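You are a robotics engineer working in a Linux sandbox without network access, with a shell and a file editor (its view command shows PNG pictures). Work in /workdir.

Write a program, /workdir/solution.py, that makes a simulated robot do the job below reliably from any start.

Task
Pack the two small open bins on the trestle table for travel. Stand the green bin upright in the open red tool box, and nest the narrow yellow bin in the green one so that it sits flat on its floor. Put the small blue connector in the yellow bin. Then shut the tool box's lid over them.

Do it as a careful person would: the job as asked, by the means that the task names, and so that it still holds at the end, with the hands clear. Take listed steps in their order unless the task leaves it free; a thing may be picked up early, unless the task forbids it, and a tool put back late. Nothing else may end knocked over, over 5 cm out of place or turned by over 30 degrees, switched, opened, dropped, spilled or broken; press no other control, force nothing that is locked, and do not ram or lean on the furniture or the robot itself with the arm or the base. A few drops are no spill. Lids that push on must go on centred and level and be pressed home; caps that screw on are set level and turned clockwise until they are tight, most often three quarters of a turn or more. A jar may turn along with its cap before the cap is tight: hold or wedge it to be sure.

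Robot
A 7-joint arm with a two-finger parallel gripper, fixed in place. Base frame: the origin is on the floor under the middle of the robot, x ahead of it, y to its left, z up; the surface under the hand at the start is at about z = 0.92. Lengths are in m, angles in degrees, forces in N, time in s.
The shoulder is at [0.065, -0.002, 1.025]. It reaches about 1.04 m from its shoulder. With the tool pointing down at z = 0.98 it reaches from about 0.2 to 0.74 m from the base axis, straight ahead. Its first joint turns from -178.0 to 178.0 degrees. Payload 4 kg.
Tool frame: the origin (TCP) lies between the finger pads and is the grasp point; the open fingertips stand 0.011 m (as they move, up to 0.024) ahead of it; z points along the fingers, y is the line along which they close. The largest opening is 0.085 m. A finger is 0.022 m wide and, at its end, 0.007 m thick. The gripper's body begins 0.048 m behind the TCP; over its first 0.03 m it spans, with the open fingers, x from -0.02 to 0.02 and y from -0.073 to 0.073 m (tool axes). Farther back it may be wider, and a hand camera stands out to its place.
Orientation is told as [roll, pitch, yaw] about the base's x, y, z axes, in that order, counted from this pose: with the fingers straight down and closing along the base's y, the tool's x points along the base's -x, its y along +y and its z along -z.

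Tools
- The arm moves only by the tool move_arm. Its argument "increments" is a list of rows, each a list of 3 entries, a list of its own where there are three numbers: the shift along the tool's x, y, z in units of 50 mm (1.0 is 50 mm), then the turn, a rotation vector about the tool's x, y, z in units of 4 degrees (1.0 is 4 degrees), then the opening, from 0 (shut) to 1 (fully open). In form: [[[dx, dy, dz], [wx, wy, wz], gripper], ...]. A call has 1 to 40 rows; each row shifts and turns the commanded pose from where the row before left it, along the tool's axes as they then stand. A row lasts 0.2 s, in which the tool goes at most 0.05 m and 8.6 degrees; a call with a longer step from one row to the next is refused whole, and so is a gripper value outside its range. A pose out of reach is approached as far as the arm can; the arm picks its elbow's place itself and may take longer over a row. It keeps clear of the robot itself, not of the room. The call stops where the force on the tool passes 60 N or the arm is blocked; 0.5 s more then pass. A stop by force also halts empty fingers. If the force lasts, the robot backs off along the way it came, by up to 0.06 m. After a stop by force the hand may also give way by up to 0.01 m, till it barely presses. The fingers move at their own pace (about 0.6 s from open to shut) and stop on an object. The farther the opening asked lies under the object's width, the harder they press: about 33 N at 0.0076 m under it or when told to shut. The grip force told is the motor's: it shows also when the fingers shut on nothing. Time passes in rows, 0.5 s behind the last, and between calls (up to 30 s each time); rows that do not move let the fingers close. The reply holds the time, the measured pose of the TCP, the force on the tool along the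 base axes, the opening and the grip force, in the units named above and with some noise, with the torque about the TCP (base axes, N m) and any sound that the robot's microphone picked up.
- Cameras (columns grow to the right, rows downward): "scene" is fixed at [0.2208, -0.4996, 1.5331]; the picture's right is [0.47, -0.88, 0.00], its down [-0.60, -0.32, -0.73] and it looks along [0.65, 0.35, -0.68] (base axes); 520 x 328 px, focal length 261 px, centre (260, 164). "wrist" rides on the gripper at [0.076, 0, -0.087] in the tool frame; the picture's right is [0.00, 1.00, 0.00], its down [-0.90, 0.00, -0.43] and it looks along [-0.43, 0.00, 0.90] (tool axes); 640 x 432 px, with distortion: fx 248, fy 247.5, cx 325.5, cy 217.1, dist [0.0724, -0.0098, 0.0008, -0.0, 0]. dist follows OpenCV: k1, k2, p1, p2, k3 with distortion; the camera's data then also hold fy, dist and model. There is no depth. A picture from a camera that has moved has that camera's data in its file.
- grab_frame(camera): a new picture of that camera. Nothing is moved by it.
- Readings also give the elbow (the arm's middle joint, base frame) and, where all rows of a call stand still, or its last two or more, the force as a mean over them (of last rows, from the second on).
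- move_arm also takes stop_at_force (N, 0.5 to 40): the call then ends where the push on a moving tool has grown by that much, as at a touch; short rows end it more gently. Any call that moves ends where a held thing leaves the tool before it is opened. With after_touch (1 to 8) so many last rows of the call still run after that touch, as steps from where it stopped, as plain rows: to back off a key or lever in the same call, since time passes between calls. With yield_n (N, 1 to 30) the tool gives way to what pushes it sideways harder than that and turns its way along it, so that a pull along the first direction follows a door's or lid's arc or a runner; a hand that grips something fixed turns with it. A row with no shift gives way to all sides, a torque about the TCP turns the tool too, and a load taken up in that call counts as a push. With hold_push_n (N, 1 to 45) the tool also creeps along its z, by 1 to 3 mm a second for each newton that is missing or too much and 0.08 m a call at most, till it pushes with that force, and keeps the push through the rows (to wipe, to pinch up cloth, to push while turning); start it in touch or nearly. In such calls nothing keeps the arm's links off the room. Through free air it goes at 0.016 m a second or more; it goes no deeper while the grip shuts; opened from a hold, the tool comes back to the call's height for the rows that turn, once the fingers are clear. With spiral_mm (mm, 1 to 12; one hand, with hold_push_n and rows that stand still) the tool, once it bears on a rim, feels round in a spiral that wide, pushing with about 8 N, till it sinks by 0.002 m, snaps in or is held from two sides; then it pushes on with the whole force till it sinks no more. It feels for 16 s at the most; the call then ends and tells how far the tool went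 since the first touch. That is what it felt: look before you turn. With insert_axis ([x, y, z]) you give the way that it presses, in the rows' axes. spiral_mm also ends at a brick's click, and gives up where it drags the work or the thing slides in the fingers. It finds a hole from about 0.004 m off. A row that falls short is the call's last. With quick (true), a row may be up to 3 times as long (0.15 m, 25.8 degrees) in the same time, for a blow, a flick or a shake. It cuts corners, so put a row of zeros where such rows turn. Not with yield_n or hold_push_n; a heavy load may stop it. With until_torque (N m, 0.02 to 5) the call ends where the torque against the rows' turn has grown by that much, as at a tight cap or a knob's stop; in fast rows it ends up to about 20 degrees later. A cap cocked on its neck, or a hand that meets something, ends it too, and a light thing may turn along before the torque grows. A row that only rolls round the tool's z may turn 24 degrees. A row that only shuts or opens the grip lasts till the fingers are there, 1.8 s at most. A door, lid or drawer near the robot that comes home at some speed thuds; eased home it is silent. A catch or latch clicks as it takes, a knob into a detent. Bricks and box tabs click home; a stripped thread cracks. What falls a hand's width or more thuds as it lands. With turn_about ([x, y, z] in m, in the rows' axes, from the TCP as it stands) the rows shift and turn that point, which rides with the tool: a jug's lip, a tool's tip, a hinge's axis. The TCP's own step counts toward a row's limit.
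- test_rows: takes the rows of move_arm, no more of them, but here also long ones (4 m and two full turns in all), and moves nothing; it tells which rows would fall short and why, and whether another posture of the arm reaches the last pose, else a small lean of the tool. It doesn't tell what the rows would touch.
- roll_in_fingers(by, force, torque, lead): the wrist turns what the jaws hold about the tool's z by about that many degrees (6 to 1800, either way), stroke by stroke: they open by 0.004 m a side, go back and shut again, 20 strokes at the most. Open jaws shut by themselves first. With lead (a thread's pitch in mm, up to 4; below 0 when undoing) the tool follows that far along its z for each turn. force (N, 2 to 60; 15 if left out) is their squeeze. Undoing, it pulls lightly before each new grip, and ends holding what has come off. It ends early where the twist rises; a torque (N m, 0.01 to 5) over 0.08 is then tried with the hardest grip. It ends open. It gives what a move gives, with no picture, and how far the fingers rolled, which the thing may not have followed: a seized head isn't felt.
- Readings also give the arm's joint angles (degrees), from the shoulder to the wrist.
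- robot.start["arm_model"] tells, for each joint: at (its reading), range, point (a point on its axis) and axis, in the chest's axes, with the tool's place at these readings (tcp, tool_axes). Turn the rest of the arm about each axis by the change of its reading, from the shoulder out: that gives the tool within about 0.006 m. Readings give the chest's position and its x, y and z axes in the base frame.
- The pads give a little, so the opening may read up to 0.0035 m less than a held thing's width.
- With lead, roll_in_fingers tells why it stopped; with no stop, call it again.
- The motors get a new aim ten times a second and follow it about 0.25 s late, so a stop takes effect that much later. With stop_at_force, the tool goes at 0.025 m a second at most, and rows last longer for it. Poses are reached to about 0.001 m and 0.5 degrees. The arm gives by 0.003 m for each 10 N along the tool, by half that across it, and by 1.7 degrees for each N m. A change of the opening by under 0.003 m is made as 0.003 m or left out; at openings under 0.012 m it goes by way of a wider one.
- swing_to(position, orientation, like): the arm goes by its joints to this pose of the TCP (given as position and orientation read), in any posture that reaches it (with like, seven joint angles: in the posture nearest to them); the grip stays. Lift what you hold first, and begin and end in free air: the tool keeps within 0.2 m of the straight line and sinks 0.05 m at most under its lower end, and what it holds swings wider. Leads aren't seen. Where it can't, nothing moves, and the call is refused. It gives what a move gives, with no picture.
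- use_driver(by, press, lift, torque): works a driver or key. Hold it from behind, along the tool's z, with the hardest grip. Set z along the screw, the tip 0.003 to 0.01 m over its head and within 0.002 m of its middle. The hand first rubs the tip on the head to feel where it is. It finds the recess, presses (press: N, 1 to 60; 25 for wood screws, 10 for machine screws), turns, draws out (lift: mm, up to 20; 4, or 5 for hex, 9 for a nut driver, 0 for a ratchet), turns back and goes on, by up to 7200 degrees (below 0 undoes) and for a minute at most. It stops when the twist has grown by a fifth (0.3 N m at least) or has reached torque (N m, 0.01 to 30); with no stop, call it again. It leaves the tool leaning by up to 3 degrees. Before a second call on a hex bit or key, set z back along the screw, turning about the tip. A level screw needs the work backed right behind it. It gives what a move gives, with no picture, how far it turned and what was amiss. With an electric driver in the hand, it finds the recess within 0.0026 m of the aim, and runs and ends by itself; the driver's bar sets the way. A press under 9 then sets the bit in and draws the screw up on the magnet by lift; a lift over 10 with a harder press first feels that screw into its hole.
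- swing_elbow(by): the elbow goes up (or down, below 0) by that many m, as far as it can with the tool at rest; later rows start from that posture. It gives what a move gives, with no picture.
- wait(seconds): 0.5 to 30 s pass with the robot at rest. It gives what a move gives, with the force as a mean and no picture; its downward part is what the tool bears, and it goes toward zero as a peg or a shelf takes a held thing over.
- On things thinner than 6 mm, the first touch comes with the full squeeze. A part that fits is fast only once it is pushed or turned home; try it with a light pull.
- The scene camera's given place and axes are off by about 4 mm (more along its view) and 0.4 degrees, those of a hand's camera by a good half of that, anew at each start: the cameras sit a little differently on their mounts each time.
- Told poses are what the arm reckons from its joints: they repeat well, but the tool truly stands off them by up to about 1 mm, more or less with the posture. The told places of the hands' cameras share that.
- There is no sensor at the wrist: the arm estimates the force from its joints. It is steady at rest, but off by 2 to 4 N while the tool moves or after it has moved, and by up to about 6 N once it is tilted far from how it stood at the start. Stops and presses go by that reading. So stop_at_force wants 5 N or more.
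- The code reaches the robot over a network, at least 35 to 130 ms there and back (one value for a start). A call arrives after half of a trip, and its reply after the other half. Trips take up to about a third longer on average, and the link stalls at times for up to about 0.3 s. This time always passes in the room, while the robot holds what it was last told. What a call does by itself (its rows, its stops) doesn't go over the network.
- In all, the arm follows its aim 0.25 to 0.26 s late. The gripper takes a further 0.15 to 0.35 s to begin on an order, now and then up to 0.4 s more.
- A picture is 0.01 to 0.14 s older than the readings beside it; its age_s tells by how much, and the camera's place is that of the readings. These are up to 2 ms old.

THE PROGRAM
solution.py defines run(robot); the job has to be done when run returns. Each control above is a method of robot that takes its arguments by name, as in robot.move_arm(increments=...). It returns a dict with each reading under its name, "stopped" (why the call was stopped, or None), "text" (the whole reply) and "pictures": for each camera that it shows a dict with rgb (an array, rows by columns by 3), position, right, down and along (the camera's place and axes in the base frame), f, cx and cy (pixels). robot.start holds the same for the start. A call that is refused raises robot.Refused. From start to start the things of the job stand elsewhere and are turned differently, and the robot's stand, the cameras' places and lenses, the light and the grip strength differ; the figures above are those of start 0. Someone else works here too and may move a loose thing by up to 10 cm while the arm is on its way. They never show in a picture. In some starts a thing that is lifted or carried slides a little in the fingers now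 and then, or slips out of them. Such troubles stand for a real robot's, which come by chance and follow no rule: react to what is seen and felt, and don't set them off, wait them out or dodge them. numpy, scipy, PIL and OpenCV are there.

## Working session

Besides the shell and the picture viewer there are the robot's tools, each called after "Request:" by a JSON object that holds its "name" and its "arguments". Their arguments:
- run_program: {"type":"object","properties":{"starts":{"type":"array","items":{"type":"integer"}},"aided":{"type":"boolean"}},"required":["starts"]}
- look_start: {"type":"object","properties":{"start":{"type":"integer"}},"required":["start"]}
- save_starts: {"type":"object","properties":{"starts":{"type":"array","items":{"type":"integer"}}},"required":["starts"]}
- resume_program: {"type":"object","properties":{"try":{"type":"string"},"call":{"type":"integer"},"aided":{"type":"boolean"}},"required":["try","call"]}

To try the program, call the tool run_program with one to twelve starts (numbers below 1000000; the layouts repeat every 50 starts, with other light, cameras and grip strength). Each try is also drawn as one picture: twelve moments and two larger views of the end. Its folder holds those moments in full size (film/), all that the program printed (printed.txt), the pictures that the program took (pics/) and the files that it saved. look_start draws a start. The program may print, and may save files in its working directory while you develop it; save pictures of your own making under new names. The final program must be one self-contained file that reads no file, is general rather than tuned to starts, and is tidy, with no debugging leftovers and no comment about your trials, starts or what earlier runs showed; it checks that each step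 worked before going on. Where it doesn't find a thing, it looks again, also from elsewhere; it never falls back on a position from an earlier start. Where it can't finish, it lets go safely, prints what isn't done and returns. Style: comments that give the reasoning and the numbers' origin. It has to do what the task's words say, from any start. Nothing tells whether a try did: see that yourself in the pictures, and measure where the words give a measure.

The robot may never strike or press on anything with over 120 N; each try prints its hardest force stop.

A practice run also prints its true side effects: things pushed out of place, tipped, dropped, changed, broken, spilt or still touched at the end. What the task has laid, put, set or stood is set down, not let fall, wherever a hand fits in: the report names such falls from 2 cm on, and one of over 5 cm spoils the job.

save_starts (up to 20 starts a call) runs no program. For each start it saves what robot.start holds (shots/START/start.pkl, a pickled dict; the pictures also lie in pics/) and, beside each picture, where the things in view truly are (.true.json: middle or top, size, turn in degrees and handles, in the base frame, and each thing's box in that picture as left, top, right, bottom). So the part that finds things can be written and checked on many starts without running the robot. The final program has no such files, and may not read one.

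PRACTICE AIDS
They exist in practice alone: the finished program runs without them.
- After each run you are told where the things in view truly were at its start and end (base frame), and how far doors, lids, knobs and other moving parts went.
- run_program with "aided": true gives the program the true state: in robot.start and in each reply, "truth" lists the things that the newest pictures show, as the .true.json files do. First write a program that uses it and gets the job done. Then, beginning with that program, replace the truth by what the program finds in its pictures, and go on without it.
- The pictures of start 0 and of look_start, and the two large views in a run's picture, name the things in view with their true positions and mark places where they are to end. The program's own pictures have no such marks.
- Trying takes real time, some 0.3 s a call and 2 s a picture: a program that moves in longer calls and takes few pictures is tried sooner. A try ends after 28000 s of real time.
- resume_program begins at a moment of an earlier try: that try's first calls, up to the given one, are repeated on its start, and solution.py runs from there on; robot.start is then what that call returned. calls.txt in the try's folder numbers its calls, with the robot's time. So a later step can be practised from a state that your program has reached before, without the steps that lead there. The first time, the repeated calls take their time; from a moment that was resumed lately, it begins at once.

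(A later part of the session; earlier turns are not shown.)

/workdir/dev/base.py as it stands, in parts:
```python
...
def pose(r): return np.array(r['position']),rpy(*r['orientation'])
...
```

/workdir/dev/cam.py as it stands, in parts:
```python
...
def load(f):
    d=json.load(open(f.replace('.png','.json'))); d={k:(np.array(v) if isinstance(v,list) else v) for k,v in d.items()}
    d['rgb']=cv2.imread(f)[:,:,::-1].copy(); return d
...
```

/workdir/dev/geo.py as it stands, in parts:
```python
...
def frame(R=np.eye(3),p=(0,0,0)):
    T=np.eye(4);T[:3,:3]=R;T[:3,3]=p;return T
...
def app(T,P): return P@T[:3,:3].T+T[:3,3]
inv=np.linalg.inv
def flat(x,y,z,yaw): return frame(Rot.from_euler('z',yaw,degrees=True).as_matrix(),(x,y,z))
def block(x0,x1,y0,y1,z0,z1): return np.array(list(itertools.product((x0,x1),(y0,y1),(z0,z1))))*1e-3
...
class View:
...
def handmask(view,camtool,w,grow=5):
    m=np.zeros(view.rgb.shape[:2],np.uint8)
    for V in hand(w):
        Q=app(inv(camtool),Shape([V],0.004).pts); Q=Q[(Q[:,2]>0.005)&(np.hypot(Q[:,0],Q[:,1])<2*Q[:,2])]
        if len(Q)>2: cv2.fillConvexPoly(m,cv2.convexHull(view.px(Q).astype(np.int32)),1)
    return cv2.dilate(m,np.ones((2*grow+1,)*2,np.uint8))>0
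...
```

View /workdir/start0/pics/000_scene.png

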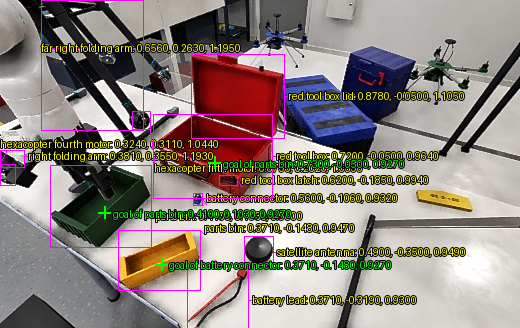

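View /workdir/start0/pics/000_wrist.png

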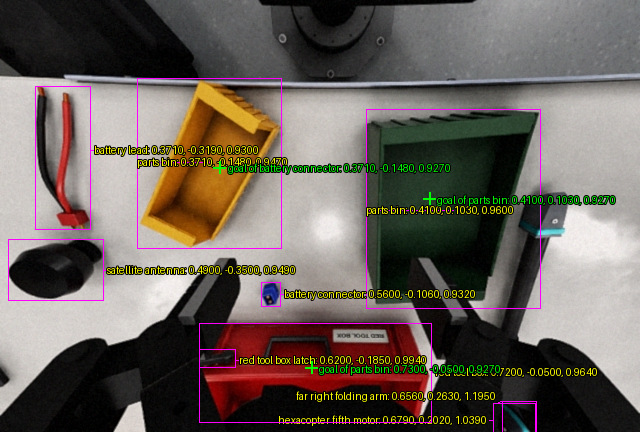

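```bash
cd /workdir; ls shots/0 shots/0/pics; cat dev/mont.py; cat dev/tab.py; cat shots/0/pics/*wrist.true.json | head -c 2500; cat runs/007_start0/calls.txt | head; ls runs/004_start0/pics | head -60
```

```text
shots/0:
pics
start.pkl

shots/0/pics:
000_scene.json
000_scene.png
000_scene.true.json
000_wrist.json
000_wrist.png
000_wrist.true.json
import pickle,cv2,numpy as np,sys
c=sys.argv[1]; ids=[int(x) for x in sys.argv[3:]]
ims=[]
for i in ids:
    s=pickle.load(open(f'/workdir/shots/{i}/start.pkl','rb'))
    im=s['pictures'][c]['rgb'][:,:,::-1].copy()
    cv2.putText(im,str(i),(5,25),0,0.9,(255,0,255),2)
    ims.append(im)
n=3
while len(ims)%n: ims.append(ims[0]*0)
cv2.imwrite(sys.argv[2],np.vstack([np.hstack(ims[k:k+n]) for k in range(0,len(ims),n)]))
import json,pickle,sys,glob,os
import numpy as np
for i in sorted(int(x) for x in os.listdir('shots')):
    s=pickle.load(open(f'shots/{i}/start.pkl','rb'))
    th={}
    for c in('scene','wrist'):
        for t in json.load(open(f'shots/{i}/pics/000_{c}.true.json'))['things']:
            n=t['name']
            if n=='parts bin': n='green' if t['size'][2]>0.07 else 'yellow'
            th[n]=t
    o=f'{i:2d} tcp{s["position"]} {s["orientation"]}'
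    for n in('green','yellow','battery connector','red tool box'):
        t=th.get(n)
        o+=f' |{n[:5]} {t["centre"]} {t["yaw"]:.0f}' if t else f' |{n} none'
    t=th['red tool box lid']; o+=f' lid {t["now"]} '
    print(o)
    print('      ',[ (n,th[n]['size']) for n in('green','yellow','battery connector','red tool box') if n in th], s['pictures']['scene']['position'])
{"time_s": 0.0, "things": [{"name": "parts bin", "centre": [0.41, 0.103, 0.96], "size": [0.196, 0.15, 0.08], "yaw": -176.0, "tilt": 0, "foot_top_z": [0.92, 1.0], "box": [366, 109, 540, 308]}, {"name": "red tool box inside", "top": [0.73, -0.05, 0.927], "size": [0.296, 0.176], "yaw": -90.0}, {"name": "parts bin", "centre": [0.371, -0.148, 0.947], "size": [0.166, 0.07, 0.055], "yaw": 146.0, "tilt": 0, "foot_top_z": [0.92, 0.975], "box": [137, 78, 281, 248]}, {"name": "battery connector", "centre": [0.56, -0.106, 0.932], "size": [0.024, 0.018, 0.024], "yaw": -165.0, "tilt": 0, "foot_top_z": [0.92, 0.944], "box": [261, 282, 280, 306]}, {"name": "red tool box lid", "centre": [0.878, -0.05, 1.105], "handles": [[0.894, -0.018, 1.214]], "moves": "turns", "axis": [0.0, 1.0, 0.0], "pivot": [0.832, -0.05, 1.007], "now": 100.0, "shut_open": [0.0, 100.0]}, {"name": "red tool box latch", "centre": [0.62, -0.185, 0.994], "handles": [[0.618, -0.191, 0.991]], "moves": "turns", "axis": [1.0, 0.0, 0.0], "pivot": [0.62, -0.158, 0.985], "now": 80.0, "shut_open": [0.0, 80.0], "box": [199, 349, 235, 367]}, {"name": "hexacopter fourth motor", "centre": [0.324, 0.311, 1.044], "moves": "turns", "axis": [-0.81, -0.47, 0.34], "pivot": [0.331, 0.315, 1.041], "now": 0.0, "shut_open": [0.0, 360.0]}, {"name": "battery lead", "centre": [0.371, -0.319, 0.93], "size": [0.067, 0.158, 0.022], "yaw": -90.0, "tilt": 0, "foot_top_z": [0.919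, 0.94], "box": [35, 86, 90, 229]}, {"name": "right folding arm", "centre": [0.381, 0.355, 1.193], "handles": [[0.367, 0.343, 1.146]], "moves": "turns", "axis": [-0.52, 0.85, -0.05], "pivot": [0.435, 0.4, 1.385], "now": -0.0, "shut_open": [0.0, 70.0]}, {"name": "satellite antenna", "centre": [0.49, -0.35, 0.949], "size": [0.068, 0.068, 0.059], "yaw": -90.0, "tilt": 0, "foot_top_z": [0.92, 0.979], "box": [8, 239, 103, 300]}, {"name": "hexacopter fifth motor", "centre": [0.679, 0.202, 1.039], "moves": "turns", "axis": [-0.01, -0.96, 0.27], "pivot": [0.68, 0.21, 1.037], "now": 0.0, "shut_open": [0.0, 360.0], "box": [493, 403, 535, 443]}, {"name": "red tool box", "centre": [0.72, -0.05, 0.964], "size": [0.32, 0.22, 0.088], "yaw": -90.0, "tilt": 0, "foot_top_z": [0.92, 1.007], "box": [199, 323, 431, 422]}, {"name": "far right folding arm", "centre": [0.656, 0.263, 1.195], "handles": [[0.663, 0.248, 1.147]], "moves": "turns", "axis": [-0.99, -0.03, -0.14], "pivot": [0.626, 0.319, 1.394], "now": -0.0, "shut_open": [0.0, 72.0], "box": [502, 401, 536, 443]}]}1 0.1 s grab_frame
2 5.9 s swing_to
3 7.8 s move_arm
4 9.6 s move_arm
5 9.7 s grab_frame
6 9.8 s grab_frame
7 13.3 s move_arm
8 13.4 s grab_frame
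9 13.5 s grab_frame
10 15.2 s move_arm
000_scene.json
000_scene.png
000_wrist.json
000_wrist.png
002_wrist.json
002_wrist.png
004_wrist.json
004_wrist.png
007_wrist.json
007_wrist.png
009_wrist.json
009_wrist.png
011_wrist.json
011_wrist.png
013_wrist.json
013_wrist.png
016_wrist.json
016_wrist.png
018_wrist.json
018_wrist.png
020_wrist.json
020_wrist.png
022_wrist.json
022_wrist.png
025_wrist.json
025_wrist.png
027_wrist.json
027_wrist.png
029_wrist.json
029_wrist.png
032_wrist.json
032_wrist.png
034_wrist.json
034_wrist.png
036_wrist.json
036_wrist.png
039_wrist.json
039_wrist.png
042_wrist.json
042_wrist.png
045_wrist.json
045_wrist.png
048_wrist.json
048_wrist.png
050_wrist.json
050_wrist.png
053_wrist.json
053_wrist.png
057_wrist.json
057_wrist.png
059_wrist.json
059_wrist.png
061_wrist.json
061_wrist.png
063_wrist.json
063_wrist.png
```

```bash
cd /workdir/dev; python - <<'E'
import pickle,cv2,numpy as np
ims=[]
for s in range(30):
    d=pickle.load(open(f'../shots/{s}/start.pkl','rb'))
    im=cv2.resize(d['pictures']['wrist']['rgb'][:,:,::-1],(320,216),interpolation=cv2.INTER_AREA).copy()
    cv2.putText(im,str(s),(5,210),0,0.7,(255,0,255),2); ims.append(im)
cv2.imwrite('m1.png',np.vstack([np.hstack(ims[k:k+5]) for k in range(0,30,5)]))
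ims=[]
for s in range(30):
    d=pickle.load(open(f'../shots/{s}/start.pkl','rb'))
    im=cv2.resize(d['pictures']['scene']['rgb'][:,:,::-1],(343,216),interpolation=cv2.INTER_AREA).copy()
    cv2.putText(im,str(s),(5,210),0,0.7,(255,0,255),2); ims.append(im)
cv2.imwrite('m2.png',np.vstack([np.hstack(ims[k:k+5]) for k in range(0,30,5)]))
E
```

```text
(no output)
```

View /workdir/dev/m1.png

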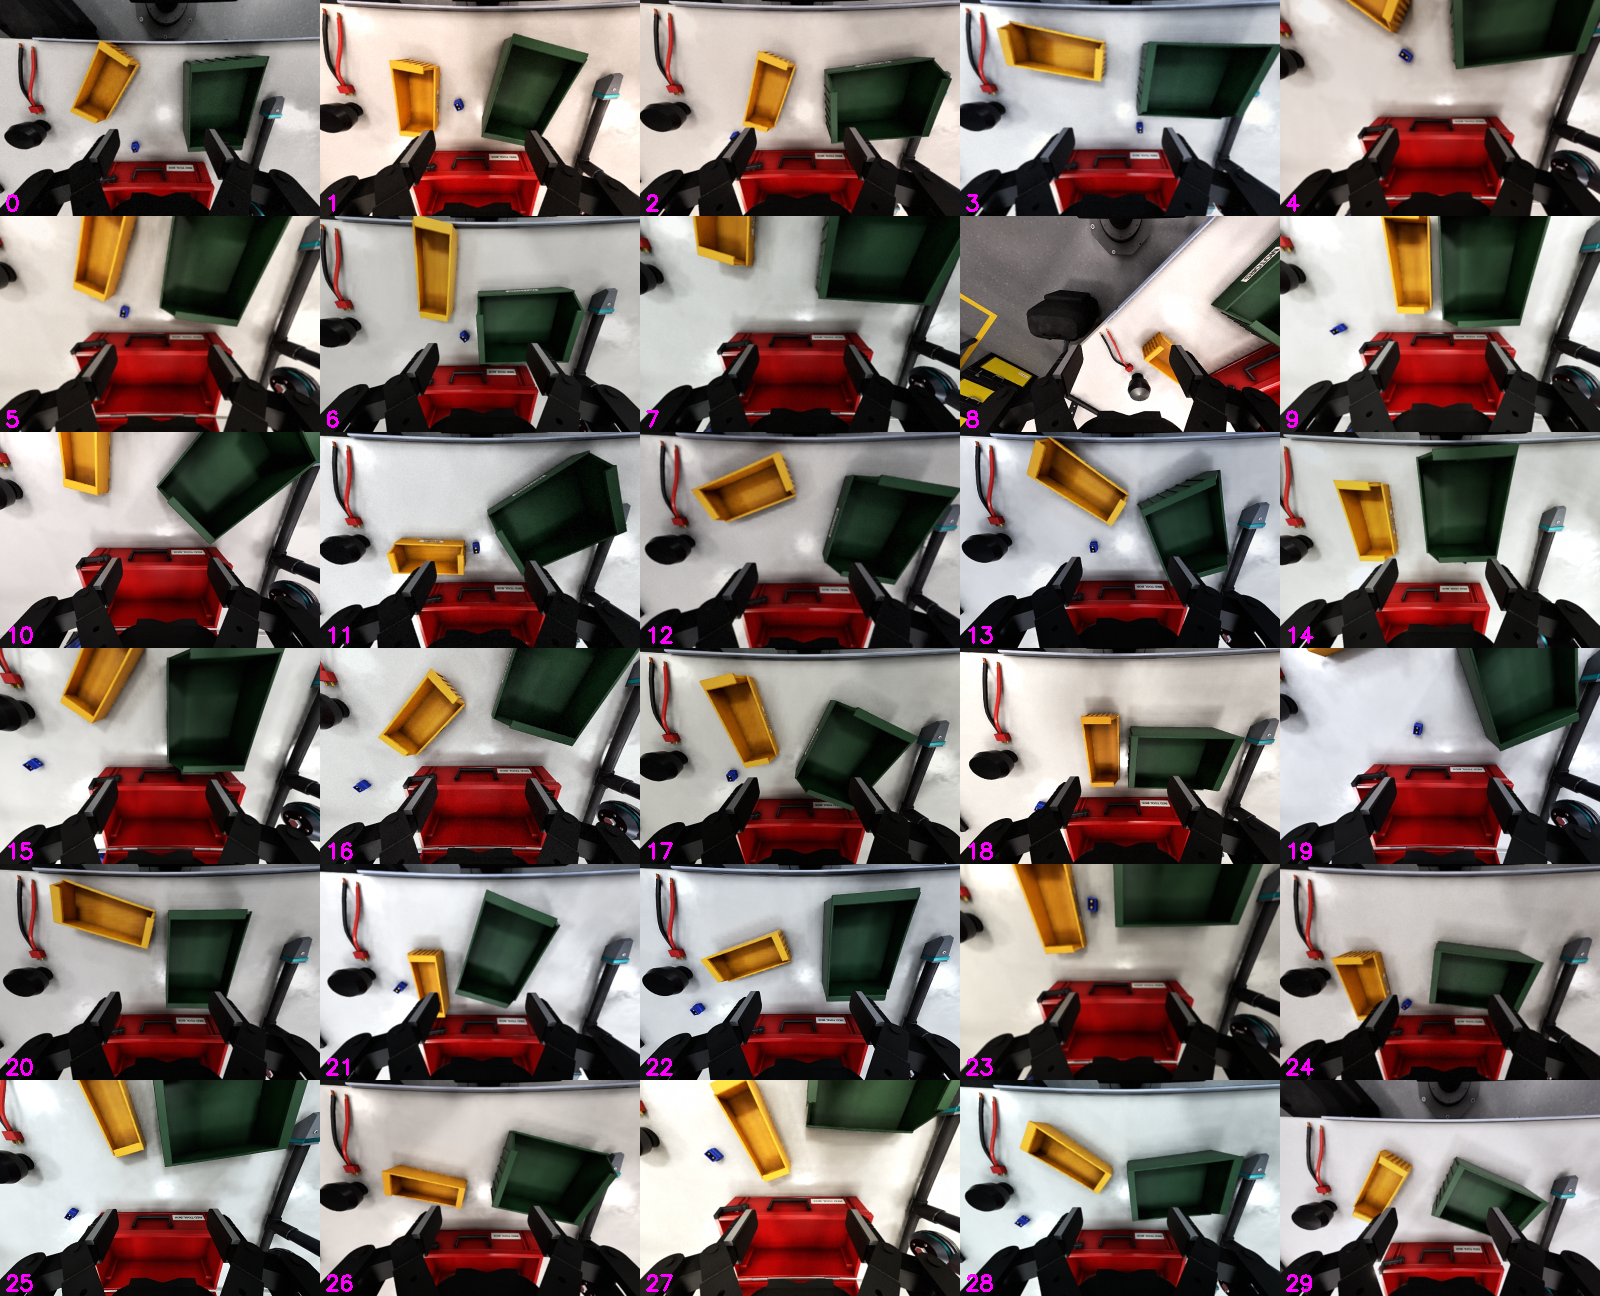

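View /workdir/dev/m2.png

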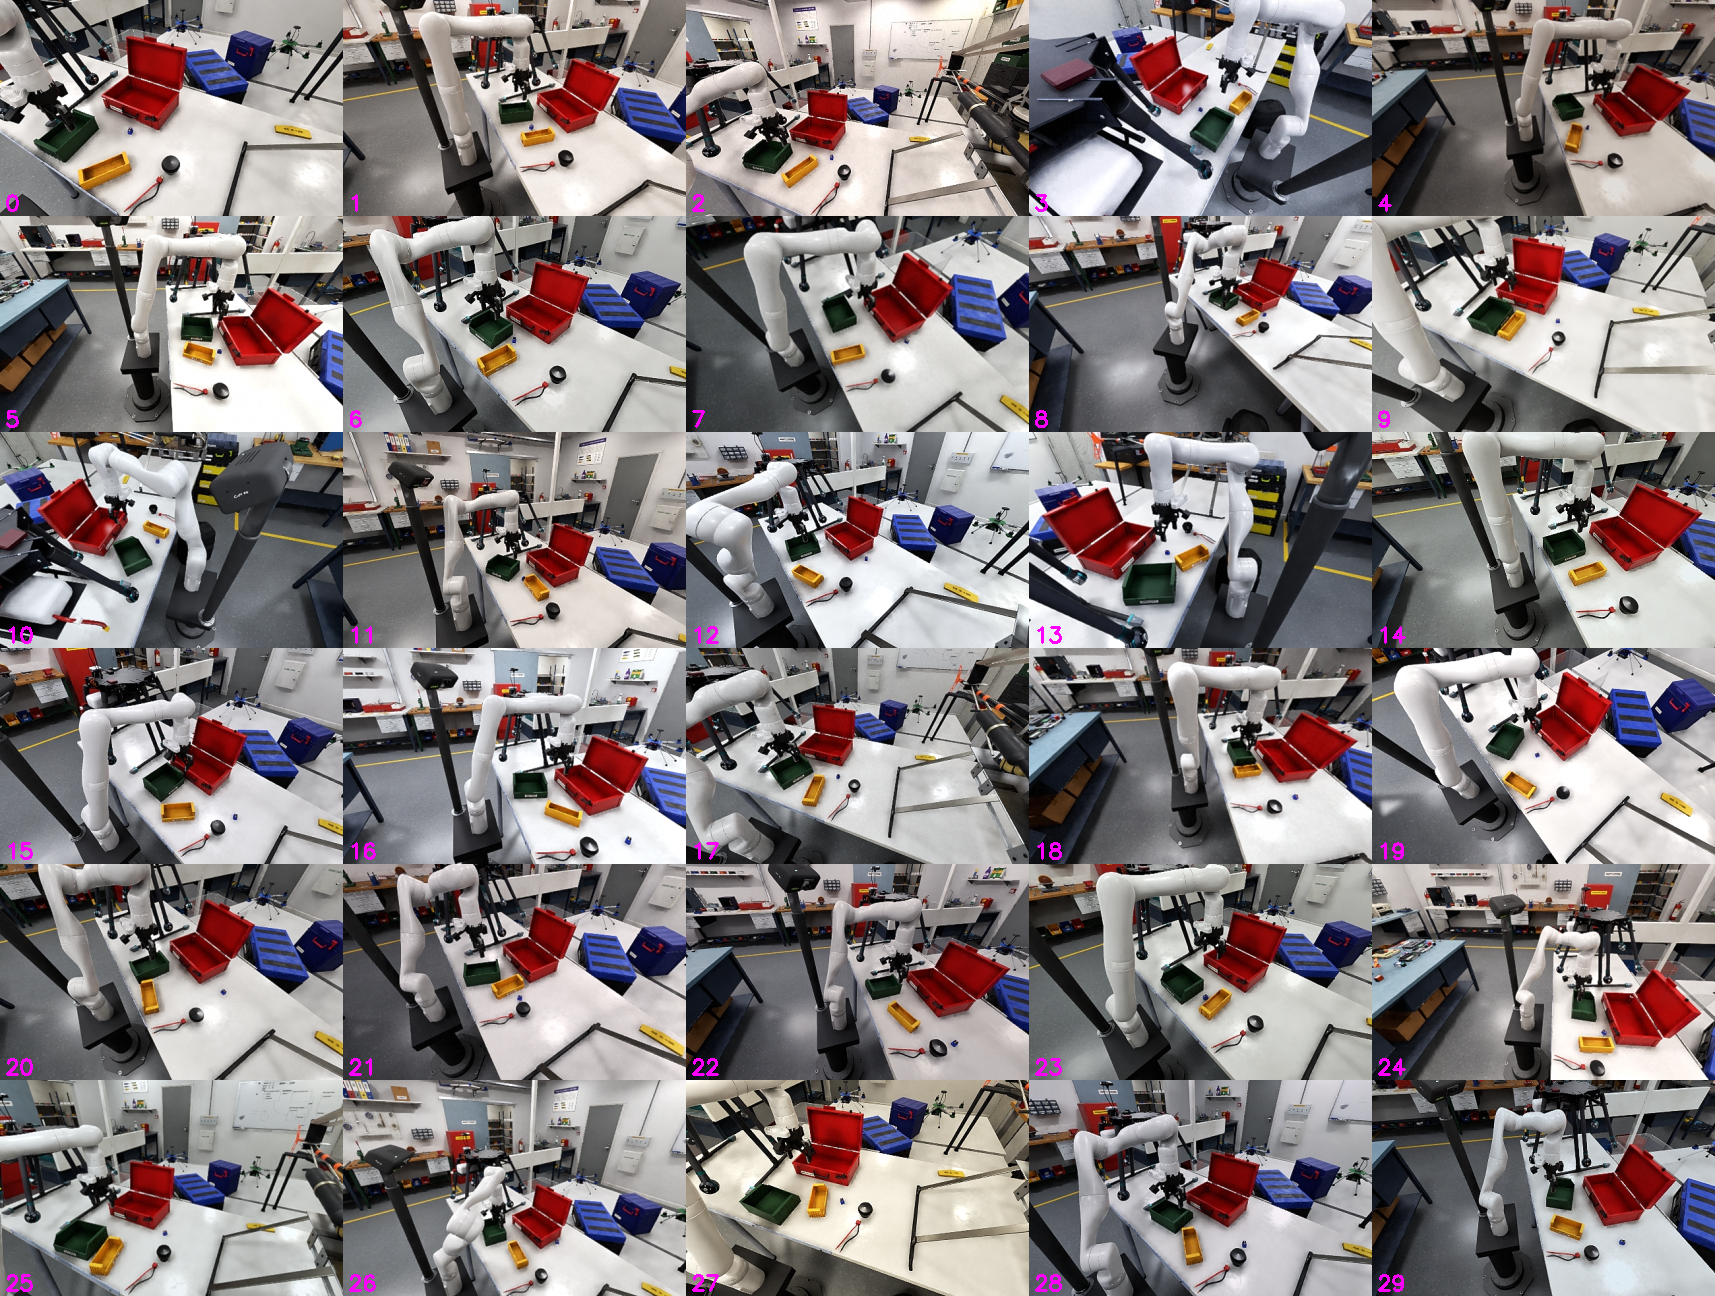

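```bash
cd /workdir/dev; cat > col.py <<'E'
from geo import *
np.set_printoptions(suppress=True,precision=2,linewidth=160)
def truth(s):
    th={}
    for c in('scene','wrist'):
        for t in json.load(open(f'../shots/{s}/pics/000_{c}.true.json'))['things']:
            n=t['name']
            if n=='parts bin': n='green' if t['size'][2]>0.07 else 'yellow'
            th[n]=t
    return th
pts={k:[] for k in('green','yellow','red','blue','table','hand')}
for s in range(30):
    d=pickle.load(open(f'../shots/{s}/start.pkl','rb')); th=truth(s); v=View(d['pictures']['wrist'])
    hm=handmask(v,CAMTOOL,0.085,8); rgb=cv2.GaussianBlur(v.rgb,(0,0),1.0)
    px=rgb[~hm]; b=px.min(1); white=np.median(px[b>np.percentile(b,75)],0)
    n=rgb/white
    def sil(V,T,er):
        m=np.zeros(hm.shape,np.uint8); cv2.fillConvexPoly(m,cv2.convexHull(v.px(app(inv(v.told)@T,V)).astype(np.int32)),1); return (cv2.erode(m,np.ones((er,er),np.uint8))>0)&~hm
    def T(t): return flat(*t['centre'][:2],0.92,t['yaw'])
    pts['green'].append(n[sil(block(-90,90,-70,70,0,40),T(th['green']),9)])
    pts['yellow'].append(n[sil(block(-78,78,-33,33,0,27),T(th['yellow']),9)])
    t=th['red tool box inside']; pts['red'].append(n[sil(block(-150,150,-90,90,70,87),flat(*t['top'][:2],.92,t['yaw']),9)])
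    if 'battery connector' in th: pts['blue'].append(n[sil(block(-10,10,-7,7,0,20),T(th['battery connector']),3)])
    pts['table'].append(n[100:260,200:400].reshape(-1,3))
    pts['hand'].append(n[handmask(v,CAMTOOL,0.085,0)])
    print(s,white,{k:np.median(p[-1],0) for k,p in pts.items() if k in('green','yellow') and len(p[-1])})
im=np.full((800,1600,3),255,np.uint8)
cols=dict(hand=(0,0,0),table=(150,150,150),green=(0,160,0),yellow=(0,200,230),red=(0,0,255),blue=(255,0,0))
for k,c in cols.items():
    P=np.vstack(pts[k]); P=P[np.random.permutation(len(P))[:15000]]; e=0.03
    L=np.log(P+e); a=L[:,0]-L[:,1]; b=L[:,2]-L[:,1]
    for x,y,z in zip(a,b,P.max(1)):
        cv2.circle(im,(int(300+x*150),int(400-y*150)),0,c,-1)
        cv2.circle(im,(int(1100+x*150),int(780-z*650)),0,c,-1)
for t in np.arange(-2,3.1,.5):
    cv2.putText(im,str(t),(int(300+t*150)-10,795),0,.4,(0,0,0)); cv2.putText(im,str(t),(0,int(400-t*150)),0,.4,(0,0,0));cv2.putText(im,str(t),(int(1100+t*150)-10,795),0,.4,(0,0,0))
for t in np.arange(0,1.2,.1): cv2.putText(im,'%.1f'%t,(820,int(780-t*650)),0,.4,(0,0,0))
cv2.imwrite('c.png',im)
E
python col.py
```

```text
0 [203.48 198.56 195.19] {'green': array([0.13, 0.21, 0.14], dtype=float32), 'yellow': array([0.77, 0.44, 0.07], dtype=float32)}
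1 [253.61 235.23 222.61] {'green': array([0.11, 0.16, 0.1 ], dtype=float32), 'yellow': array([0.83, 0.53, 0.09], dtype=float32)}
2 [226.13 213.37 204.44] {'green': array([0.09, 0.16, 0.1 ], dtype=float32), 'yellow': array([0.84, 0.54, 0.13], dtype=float32)}
3 [223.05 226.32 230.18] {'green': array([0.09, 0.17, 0.13], dtype=float32), 'yellow': array([0.74, 0.45, 0.13], dtype=float32)}
4 [226.93 217.38 211.45] {'green': array([0.11, 0.16, 0.11], dtype=float32), 'yellow': array([0.78, 0.49, 0.13], dtype=float32)}
5 [233.45 224.38 214.5 ] {'green': array([0.13, 0.2 , 0.13], dtype=float32), 'yellow': array([0.81, 0.53, 0.14], dtype=float32)}
6 [199.68 198.14 194.21] {'green': array([0.13, 0.23, 0.15], dtype=float32), 'yellow': array([0.8 , 0.51, 0.12], dtype=float32)}
7 [208.34 211.77 208.99] {'green': array([0.07, 0.14, 0.09], dtype=float32), 'yellow': array([0.65, 0.39, 0.08], dtype=float32)}Traceback (most recent call last):
  File "/workdir/dev/col.py", line 22, in <module>
    t=th['red tool box inside']; pts['red'].append(n[sil(block(-150,150,-90,90,70,87),flat(*t['top'][:2],.92,t['yaw']),9)])
      ~~^^^^^^^^^^^^^^^^^^^^^^^
KeyError: 'red tool box inside'
```

View /workdir/dev/c.png

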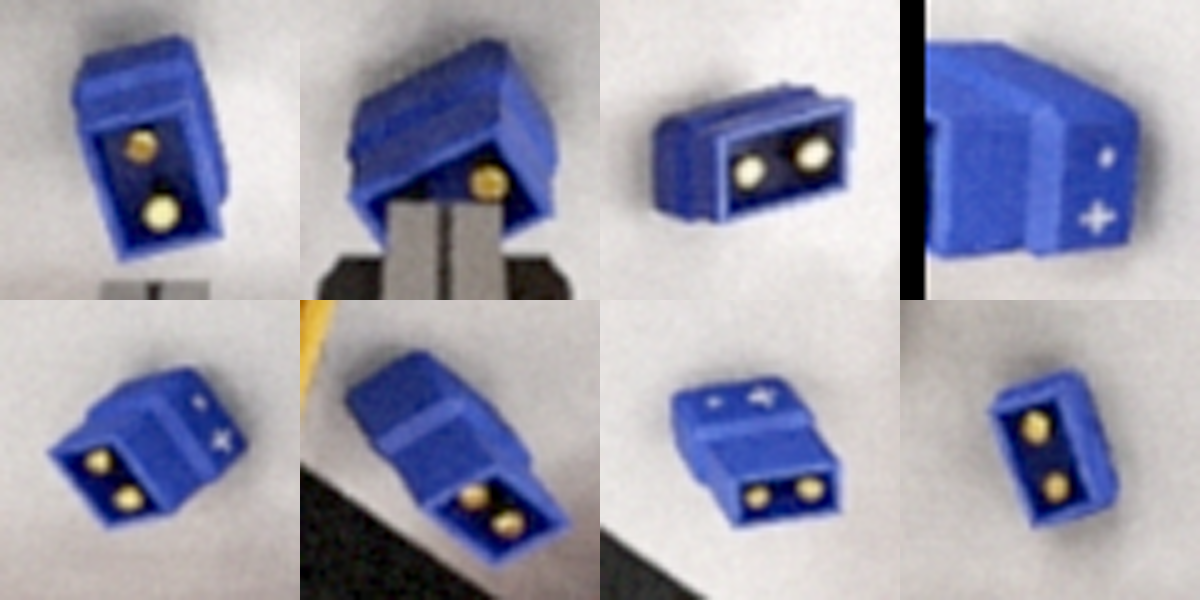

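```bash
cd /workdir/dev; python - <<'E'
s=open('col.py').read()
s=s.replace("t=th['red tool box inside']; pts['red'].append(n[sil(block(-150,150,-90,90,70,87),flat(*t['top'][:2],.92,t['yaw']),9)])","t=th['red tool box']; pts['red'].append(n[sil(block(-150,150,-80,100,70,87),T(t),9)])")
s=s.replace("    print(s,white,","    if s%5==0: print(s,white,")
open('col.py','w').write(s)
E
python col.py
```

```text
0 [203.48 198.56 195.19] {'green': array([0.13, 0.21, 0.14], dtype=float32), 'yellow': array([0.77, 0.44, 0.07], dtype=float32)}
5 [233.45 224.38 214.5 ] {'green': array([0.13, 0.2 , 0.13], dtype=float32), 'yellow': array([0.81, 0.53, 0.14], dtype=float32)}Traceback (most recent call last):
  File "/workdir/dev/col.py", line 22, in <module>
    t=th['red tool box']; pts['red'].append(n[sil(block(-150,150,-80,100,70,87),T(t),9)])
      ~~^^^^^^^^^^^^^^^^
KeyError: 'red tool box'
```

View /workdir/dev/c.png

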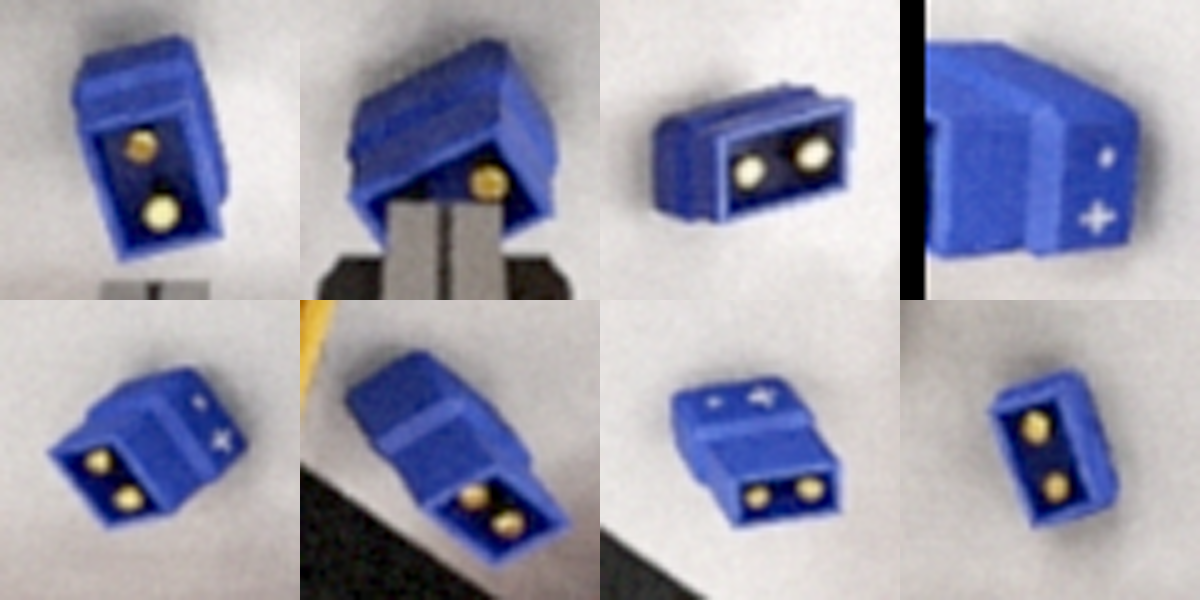

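```bash
cd /workdir/dev; python - <<'E'
import json
for c in('scene','wrist'):
    for t in json.load(open(f'../shots/8/pics/000_{c}.true.json'))['things']: print(c,t['name'],t.get('centre',t.get('top')),t.get('yaw'),t.get('pivot'),t.get('axis'))
E
sed -i "s/    t=th\['red tool box'\]; pts/    t=th.get('red tool box',dict(centre=[9,9],yaw=0)); pts/" col.py; python col.py
```

```text
scene parts bin [0.342, 0.338, 0.96] -32.0 None None
scene parts bin [0.535, 0.153, 0.947] -130.0 None None
scene red tool box lid [0.691, 0.55, 1.105] None [0.659, 0.518, 1.007] [-0.71, 0.71, 0.0]
scene battery lead [0.523, 0.002, 0.93] -45.0 None None
scene satellite antenna [0.629, 0.064, 0.949] -45.0 None None
scene red tool box latch [0.605, 0.272, 0.994] None [0.585, 0.291, 0.985] [0.71, 0.71, 0.0]
wrist parts bin [0.342, 0.338, 0.96] -32.0 None None
wrist parts bin [0.535, 0.153, 0.947] -130.0 None None
wrist red tool box lid [0.691, 0.55, 1.105] None [0.659, 0.518, 1.007] [-0.71, 0.71, 0.0]
wrist battery lead [0.523, 0.002, 0.93] -45.0 None None
wrist satellite antenna [0.629, 0.064, 0.949] -45.0 None None
wrist red tool box latch [0.605, 0.272, 0.994] None [0.585, 0.291, 0.985] [0.71, 0.71, 0.0]
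0 [203.48 198.56 195.19] {'green': array([0.13, 0.21, 0.14], dtype=float32), 'yellow': array([0.77, 0.44, 0.07], dtype=float32)}
5 [233.45 224.38 214.5 ] {'green': array([0.13, 0.2 , 0.13], dtype=float32), 'yellow': array([0.81, 0.53, 0.14], dtype=float32)}
10 [233.5  226.42 224.24] {'green': array([0.1 , 0.16, 0.12], dtype=float32), 'yellow': array([0.87, 0.58, 0.15], dtype=float32)}
15 [224.63 224.23 221.19] {'green': array([0.06, 0.12, 0.07], dtype=float32), 'yellow': array([0.71, 0.44, 0.12], dtype=float32)}
20 [191.67 190.22 189.69] {'green': array([0.11, 0.19, 0.13], dtype=float32), 'yellow': array([0.72, 0.42, 0.08], dtype=float32)}
25 [227.44 235.49 237.2 ] {'green': array([0.11, 0.18, 0.13], dtype=float32), 'yellow': array([0.84, 0.55, 0.15], dtype=float32)}
```

View /workdir/dev/c.png

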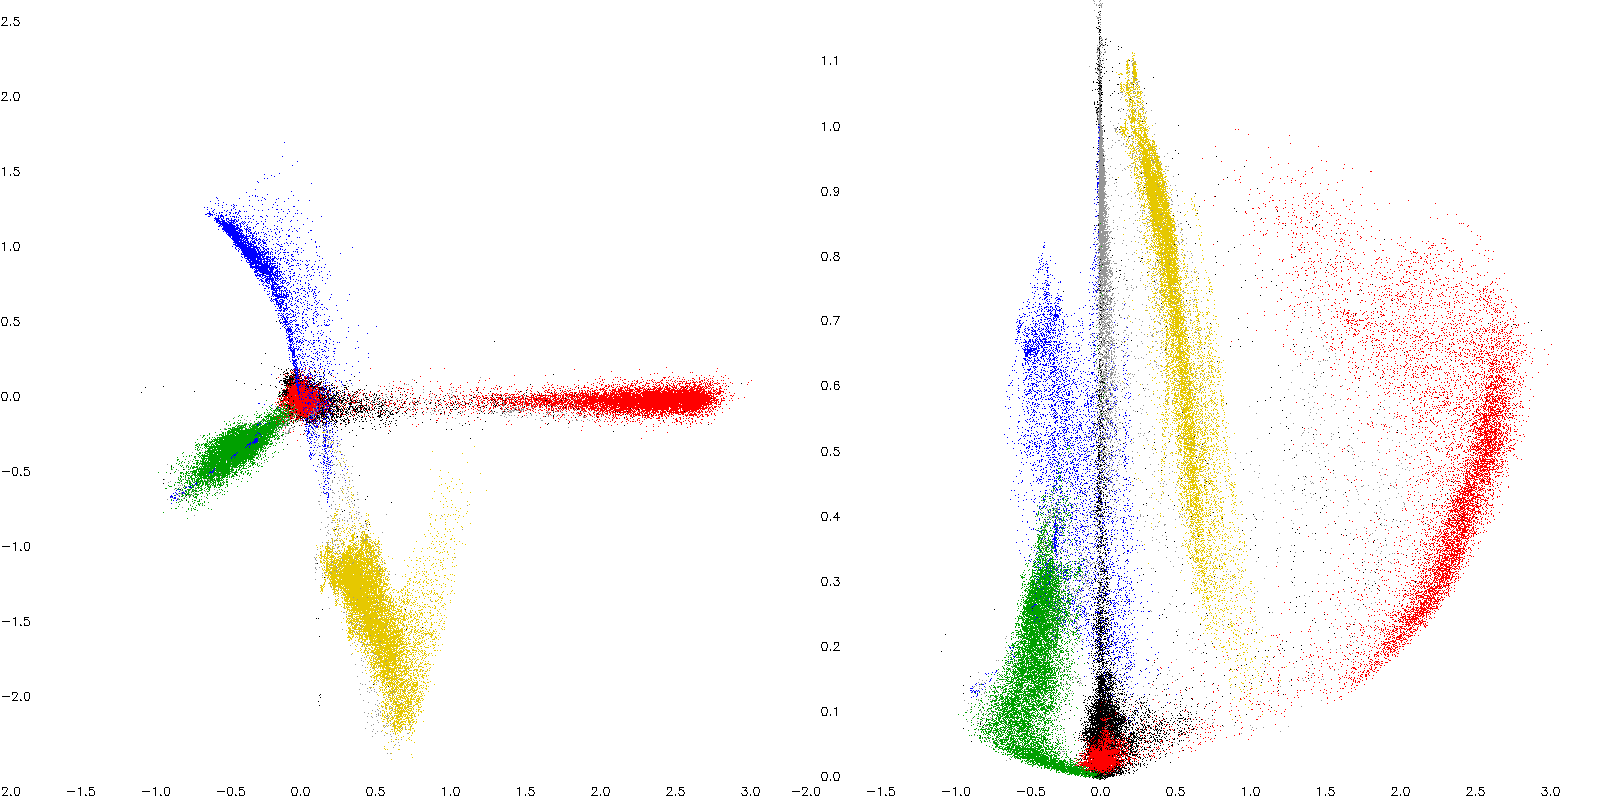

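```bash
cd /workdir/dev; python - <<'E'
import pickle,numpy as np
from geo import *
from base import pose
np.set_printoptions(suppress=True,precision=4,linewidth=160)
for s in range(30):
    d=pickle.load(open(f'../shots/{s}/start.pkl','rb'))
    p,R=pose(d); C=inv(frame(R,p))@View(d['pictures']['wrist']).told
    print(s,d['position'],d['joint angles'],d['elbow'],C[:3,3],C[:3,2])
print(d['arm_model'])
E
```

```text
0 [0.3728, -0.0249, 1.1297] [65.8, 32.8, 117.9, 92.8, -29.3, 102.2, -130.4] [0.1689, 0.2061, 1.3749] [ 0.0754  0.001  -0.0865] [-0.4308  0.0004  0.9025]
1 [0.3717, -0.0334, 1.1285] [-5.3, -0.1, 1.0, 91.4, 0.0, 88.7, -173.5] [0.0591, -0.0052, 1.4461] [ 0.0747 -0.0002 -0.0871] [-0.4304 -0.0002  0.9026]
2 [0.3732, -0.0012, 1.1291] [-121.8, -40.8, -60.0, 90.0, -36.7, 109.0, -124.6] [0.1999, 0.2417, 1.3401] [ 0.0753  0.0012 -0.087 ] [-0.4296 -0.0004  0.903 ]
3 [0.3734, 0.0126, 1.1298] [-62.3, 32.8, -108.3, 89.8, 31.4, 99.8, 136.8] [0.1509, -0.2039, 1.3821] [ 0.0757 -0.0013 -0.0865] [-0.4312  0.0009  0.9023]
4 [0.4908, -0.0878, 1.129] [1.6, 17.5, 19.8, 70.9, -5.8, 92.6, -162.9] [0.1891, -0.002, 1.4249] [ 0.077   0.     -0.0869] [-0.4298  0.0012  0.9029]
5 [0.4926, -0.0787, 1.1291] [7.6, 17.9, 27.1, 71.1, -8.1, 92.8, -162.0] [0.192, 0.0109, 1.4242] [ 0.075   0.0007 -0.0868] [-0.4299 -0.      0.9029]
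6 [0.373, -0.0243, 1.1293] [65.9, 32.9, 117.9, 92.8, -29.4, 102.2, -130.4] [0.1688, 0.207, 1.375] [ 0.075  -0.0003 -0.0868] [-0.4314 -0.0017  0.9021]
7 [0.4914, -0.0872, 1.1296] [6.3, 17.9, 26.7, 71.1, -8.0, 92.7, -161.1] [0.1919, 0.0081, 1.4239] [ 0.0767 -0.0001 -0.0868] [-0.4311  0.0015  0.9023]
8 [0.3719, 0.0195, 1.1288] [70.9, 36.5, 120.6, 93.0, -31.8, 105.1, -133.8] [0.1569, 0.236, 1.3601] [ 0.0754 -0.0011 -0.0868] [-0.4296  0.0003  0.903 ]
9 [0.4913, -0.0901, 1.1295] [5.7, 17.9, 26.5, 71.0, -7.9, 92.8, -160.8] [0.1919, 0.0068, 1.4241] [ 0.0748  0.0007 -0.0867] [-0.4282  0.0012  0.9037]
10 [0.4922, -0.0801, 1.1292] [5.5, 17.8, 24.2, 71.0, -7.2, 92.8, -162.5] [0.1911, 0.0071, 1.4249] [ 0.0749  0.     -0.0867] [-0.4302  0.0005  0.9027]
11 [0.3734, 0.0015, 1.1295] [-112.9, -29.3, -70.0, 89.9, -27.9, 99.7, -139.5] [0.133, 0.198, 1.3891] [ 0.0749 -0.0003 -0.0866] [-0.4308  0.0012  0.9024]
12 [0.373, -0.0103, 1.1289] [110.3, -35.6, 64.9, 92.8, 32.6, 102.0, 137.4] [0.152, -0.2219, 1.3701] [ 0.0763  0.     -0.0868] [-0.4313  0.0006  0.9022]
13 [0.3732, 0.0054, 1.1294] [111.5, -33.7, 66.2, 92.9, 31.1, 100.6, 136.8] [0.152, -0.21, 1.378] [ 0.0773  0.0006 -0.086 ] [-0.4283 -0.0004  0.9036]
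14 [0.3697, -0.055, 1.1294] [-9.9, 0.0, 0.5, 91.2, 0.0, 88.8, -169.7] [0.059, -0.0051, 1.4461] [ 0.076  0.001 -0.087] [-0.4303  0.0022  0.9027]
15 [0.4869, -0.1079, 1.1293] [2.2, 17.8, 24.7, 71.0, -7.4, 92.8, -158.8] [0.1921, -0.001, 1.425] [ 0.0766  0.     -0.0866] [-0.4298 -0.0005  0.9029]
16 [0.4886, -0.0997, 1.1291] [3.3, 17.8, 24.8, 71.0, -7.4, 92.7, -159.9] [0.1909, 0.0019, 1.4251] [ 0.0766 -0.0001 -0.0869] [-0.4303 -0.0015  0.9027]
17 [0.3719, -0.0406, 1.1294] [-125.9, -36.7, -63.8, 89.9, -33.8, 105.3, -122.6] [0.203, 0.213, 1.359] [ 0.0755  0.0006 -0.0865] [-0.4323 -0.0001  0.9017]
18 [0.3736, -0.0105, 1.1296] [79.1, -7.3, 73.5, 92.9, 7.1, 89.0, 174.2] [0.0611, -0.0491, 1.443] [ 0.0766 -0.0003 -0.0868] [-0.4299 -0.      0.9029]
19 [0.4925, -0.0815, 1.1289] [2.9, 17.6, 20.4, 70.9, -6.0, 92.5, -163.6] [0.1891, 0.001, 1.425] [ 0.0747  0.0002 -0.0866] [-0.4306  0.0007  0.9025]
20 [0.3702, -0.0488, 1.1293] [62.3, 31.5, 116.9, 92.8, -28.4, 101.3, -127.6] [0.1769, 0.1919, 1.3809] [ 0.0761 -0.0008 -0.087 ] [-0.4311 -0.0001  0.9023]
21 [0.37, -0.0541, 1.1292] [-127.7, -35.7, -64.8, 89.8, -33.0, 104.5, -121.4] [0.206, 0.203, 1.3628] [ 0.0747  0.0002 -0.0866] [-0.4313 -0.0016  0.9022]
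22 [0.371, -0.0469, 1.1292] [-121.8, -29.1, -70.4, 89.8, -27.7, 99.6, -131.0] [0.1631, 0.1842, 1.3889] [ 0.0766 -0.0001 -0.0868] [-0.4298 -0.0003  0.9029]
23 [0.4916, -0.0851, 1.1292] [6.5, 17.9, 26.6, 71.1, -7.9, 92.8, -161.3] [0.192, 0.0091, 1.4239] [ 0.0752 -0.0011 -0.0867] [-0.4298 -0.0012  0.9029]
24 [0.3714, -0.0461, 1.1293] [-126.6, -36.3, -64.2, 89.9, -33.5, 105.0, -122.1] [0.204, 0.209, 1.36] [ 0.0751  0.0009 -0.0869] [-0.4294  0.0002  0.9031]
25 [0.491, -0.088, 1.1292] [1.7, 17.5, 19.8, 70.9, -5.9, 92.6, -162.9] [0.1891, -0.002, 1.4251] [ 0.0751  0.0002 -0.0869] [-0.4327  0.0002  0.9015]
26 [0.3722, -0.0346, 1.1294] [107.8, -37.7, 63.4, 92.7, 34.3, 103.7, 139.1] [0.1463, -0.2377, 1.3608] [ 0.0747  0.0002 -0.0867] [-0.4314  0.0013  0.9021]
27 [0.4917, -0.0834, 1.1295] [2.0, 17.5, 19.4, 70.9, -5.7, 92.6, -163.6] [0.1889, -0.0011, 1.4249] [ 0.0765  0.     -0.0865] [-0.4322  0.0012  0.9018]
28 [0.3715, -0.0448, 1.1293] [-126.5, -36.4, -64.1, 89.9, -33.6, 105.1, -122.2] [0.204, 0.21, 1.36] [ 0.0762  0.0008 -0.087 ] [-0.4292 -0.0002  0.9032]
29 [0.3712, -0.0464, 1.129] [-126.7, -36.3, -64.2, 89.9, -33.5, 104.9, -122.1] [0.2039, 0.2091, 1.361] [ 0.0748 -0.0006 -0.0868] [-0.4307  0.0003  0.9025]
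{'at': [-126.65, -36.28, -64.22, 89.91, -33.49, 104.95, -122.06], 'range': [[-175.0, 175.0], [-126.0, 126.0], [-175.0, 175.0], [2.0, 145.0], [-175.0, 175.0], [-117.0, 117.0], [-175.0, 175.0]], 'point': [[0.06, 0.0, -0.1284], [0.0557, 0.0032, 0.0], [0.1249, 0.1069, 0.1696], [0.2042, 0.2088, 0.3358], [0.3162, 0.0404, 0.3863], [0.3708, -0.0462, 0.4137], [0.371, -0.0462, 0.2463]], 'axis': [[0.0, 0.0, 1.0], [0.8023, -0.5969, 0.0], [-0.3532, -0.4747, -0.8062], [0.7823, 0.3227, -0.5328], [-0.5137, 0.8181, -0.2587], [0.8469, 0.5318, 0.0002], [-0.0006, 0.0005, 1.0]], 'slides': [False, False, False, False, False, False, False], 'tcp': [0.3711, -0.0463, 0.1042], 'tool_axes': [[-1.0, -0.0013, -0.0006], [-0.0013, 1.0, -0.0005], [0.0006, -0.0005, -1.0]]}
```

```bash
cd /workdir/dev; python - <<'E'
import pickle,numpy as np
from geo import *
np.set_printoptions(suppress=True,precision=3,linewidth=160)
def fk(M,q):
    P=np.array(M['point']);A=np.array(M['axis']);T=np.eye(4)
    for i in range(7):
        R=Rot.from_rotvec(A[i]/np.linalg.norm(A[i])*np.radians(q[i]-M['at'][i])).as_matrix(); T=T@frame(R,P[i]-R@P[i])
    return app(T,np.array([M['tcp']]))[0]+[0,0,1.025]
for s in (0,2,3,8,11,12,17,18,26,4):
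    d=pickle.load(open(f'../shots/{s}/start.pkl','rb')); M=d['arm_model']; q0=np.array(M['at'])
    for q1 in ([0,5,0,82,0,93,-90],[0,5,0,82,0,93,90]):
        P=np.array([fk(M,q0+(np.array(q1)-q0)*t) for t in np.linspace(0,1,21)])
        print(s,P.min(0),P.max(0),P[-1])
        break
E
cat ../runs/005_start22/printed.txt | head -8; cat ../runs/005_start22/calls.txt | head
```

```text
0 [ 0.373 -0.039  1.081] [0.411 0.001 1.151] [0.411 0.001 1.151]
2 [ 0.313 -0.023  1.129] [0.411 0.018 1.225] [0.411 0.001 1.151]
3 [0.373 0.001 1.086] [0.411 0.026 1.151] [0.411 0.001 1.151]
8 [ 0.372 -0.019  1.076] [0.411 0.019 1.151] [0.411 0.001 1.151]
11 [ 0.34  -0.016  1.13 ] [0.411 0.009 1.206] [0.411 0.001 1.151]
12 [ 0.335 -0.02   1.129] [0.411 0.015 1.212] [0.411 0.001 1.151]
17 [ 0.323 -0.041  1.129] [0.411 0.001 1.219] [0.411 0.001 1.151]
18 [ 0.374 -0.011  1.13 ] [0.411 0.002 1.156] [0.411 0.001 1.151]
26 [ 0.33 -0.04  1.13] [0.411 0.011 1.217] [0.411 0.001 1.151]
4 [ 0.41  -0.088  1.129] [0.491 0.001 1.151] [0.41  0.001 1.151]
start [0.371, -0.0469, 1.1292] [0.0, 0.0, 0.0] None F [0.0, 0.0, 0.0] w 0.0851 0.0 q [-121.8, -29.1, -70.4, 89.8, -27.7, 99.6, -131.0] [0.1631, 0.1842, 1.3889] 0.0
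swing [0.42, 0.0003, 1.1495] [0.1, 0.0, 90.1] None F [-0.7, -1.2, 1.5] w 0.0851 0.0 q [2.3, 6.3, 2.9, 80.8, -0.3, 93.1, -89.3] [0.1061, -0.004, 1.4431] 6.3
time: 6.3
position: [0.42, 0.0003, 1.1495]
orientation: [0.1, 0.0, 90.1]
force: [-0.7, -1.2, 1.5]
ft_torque: [0.05, -0.29, 0.02]
grip_width: 0.0851
1 6.3 s swing_to
2 8.2 s move_arm
3 8.3 s grab_frame
4 9.1 s move_arm
5 9.9 s move_arm
6 10.7 s move_arm
7 10.8 s grab_frame
8 11.6 s move_arm
9 12.4 s move_arm
10 13.2 s move_arm
```

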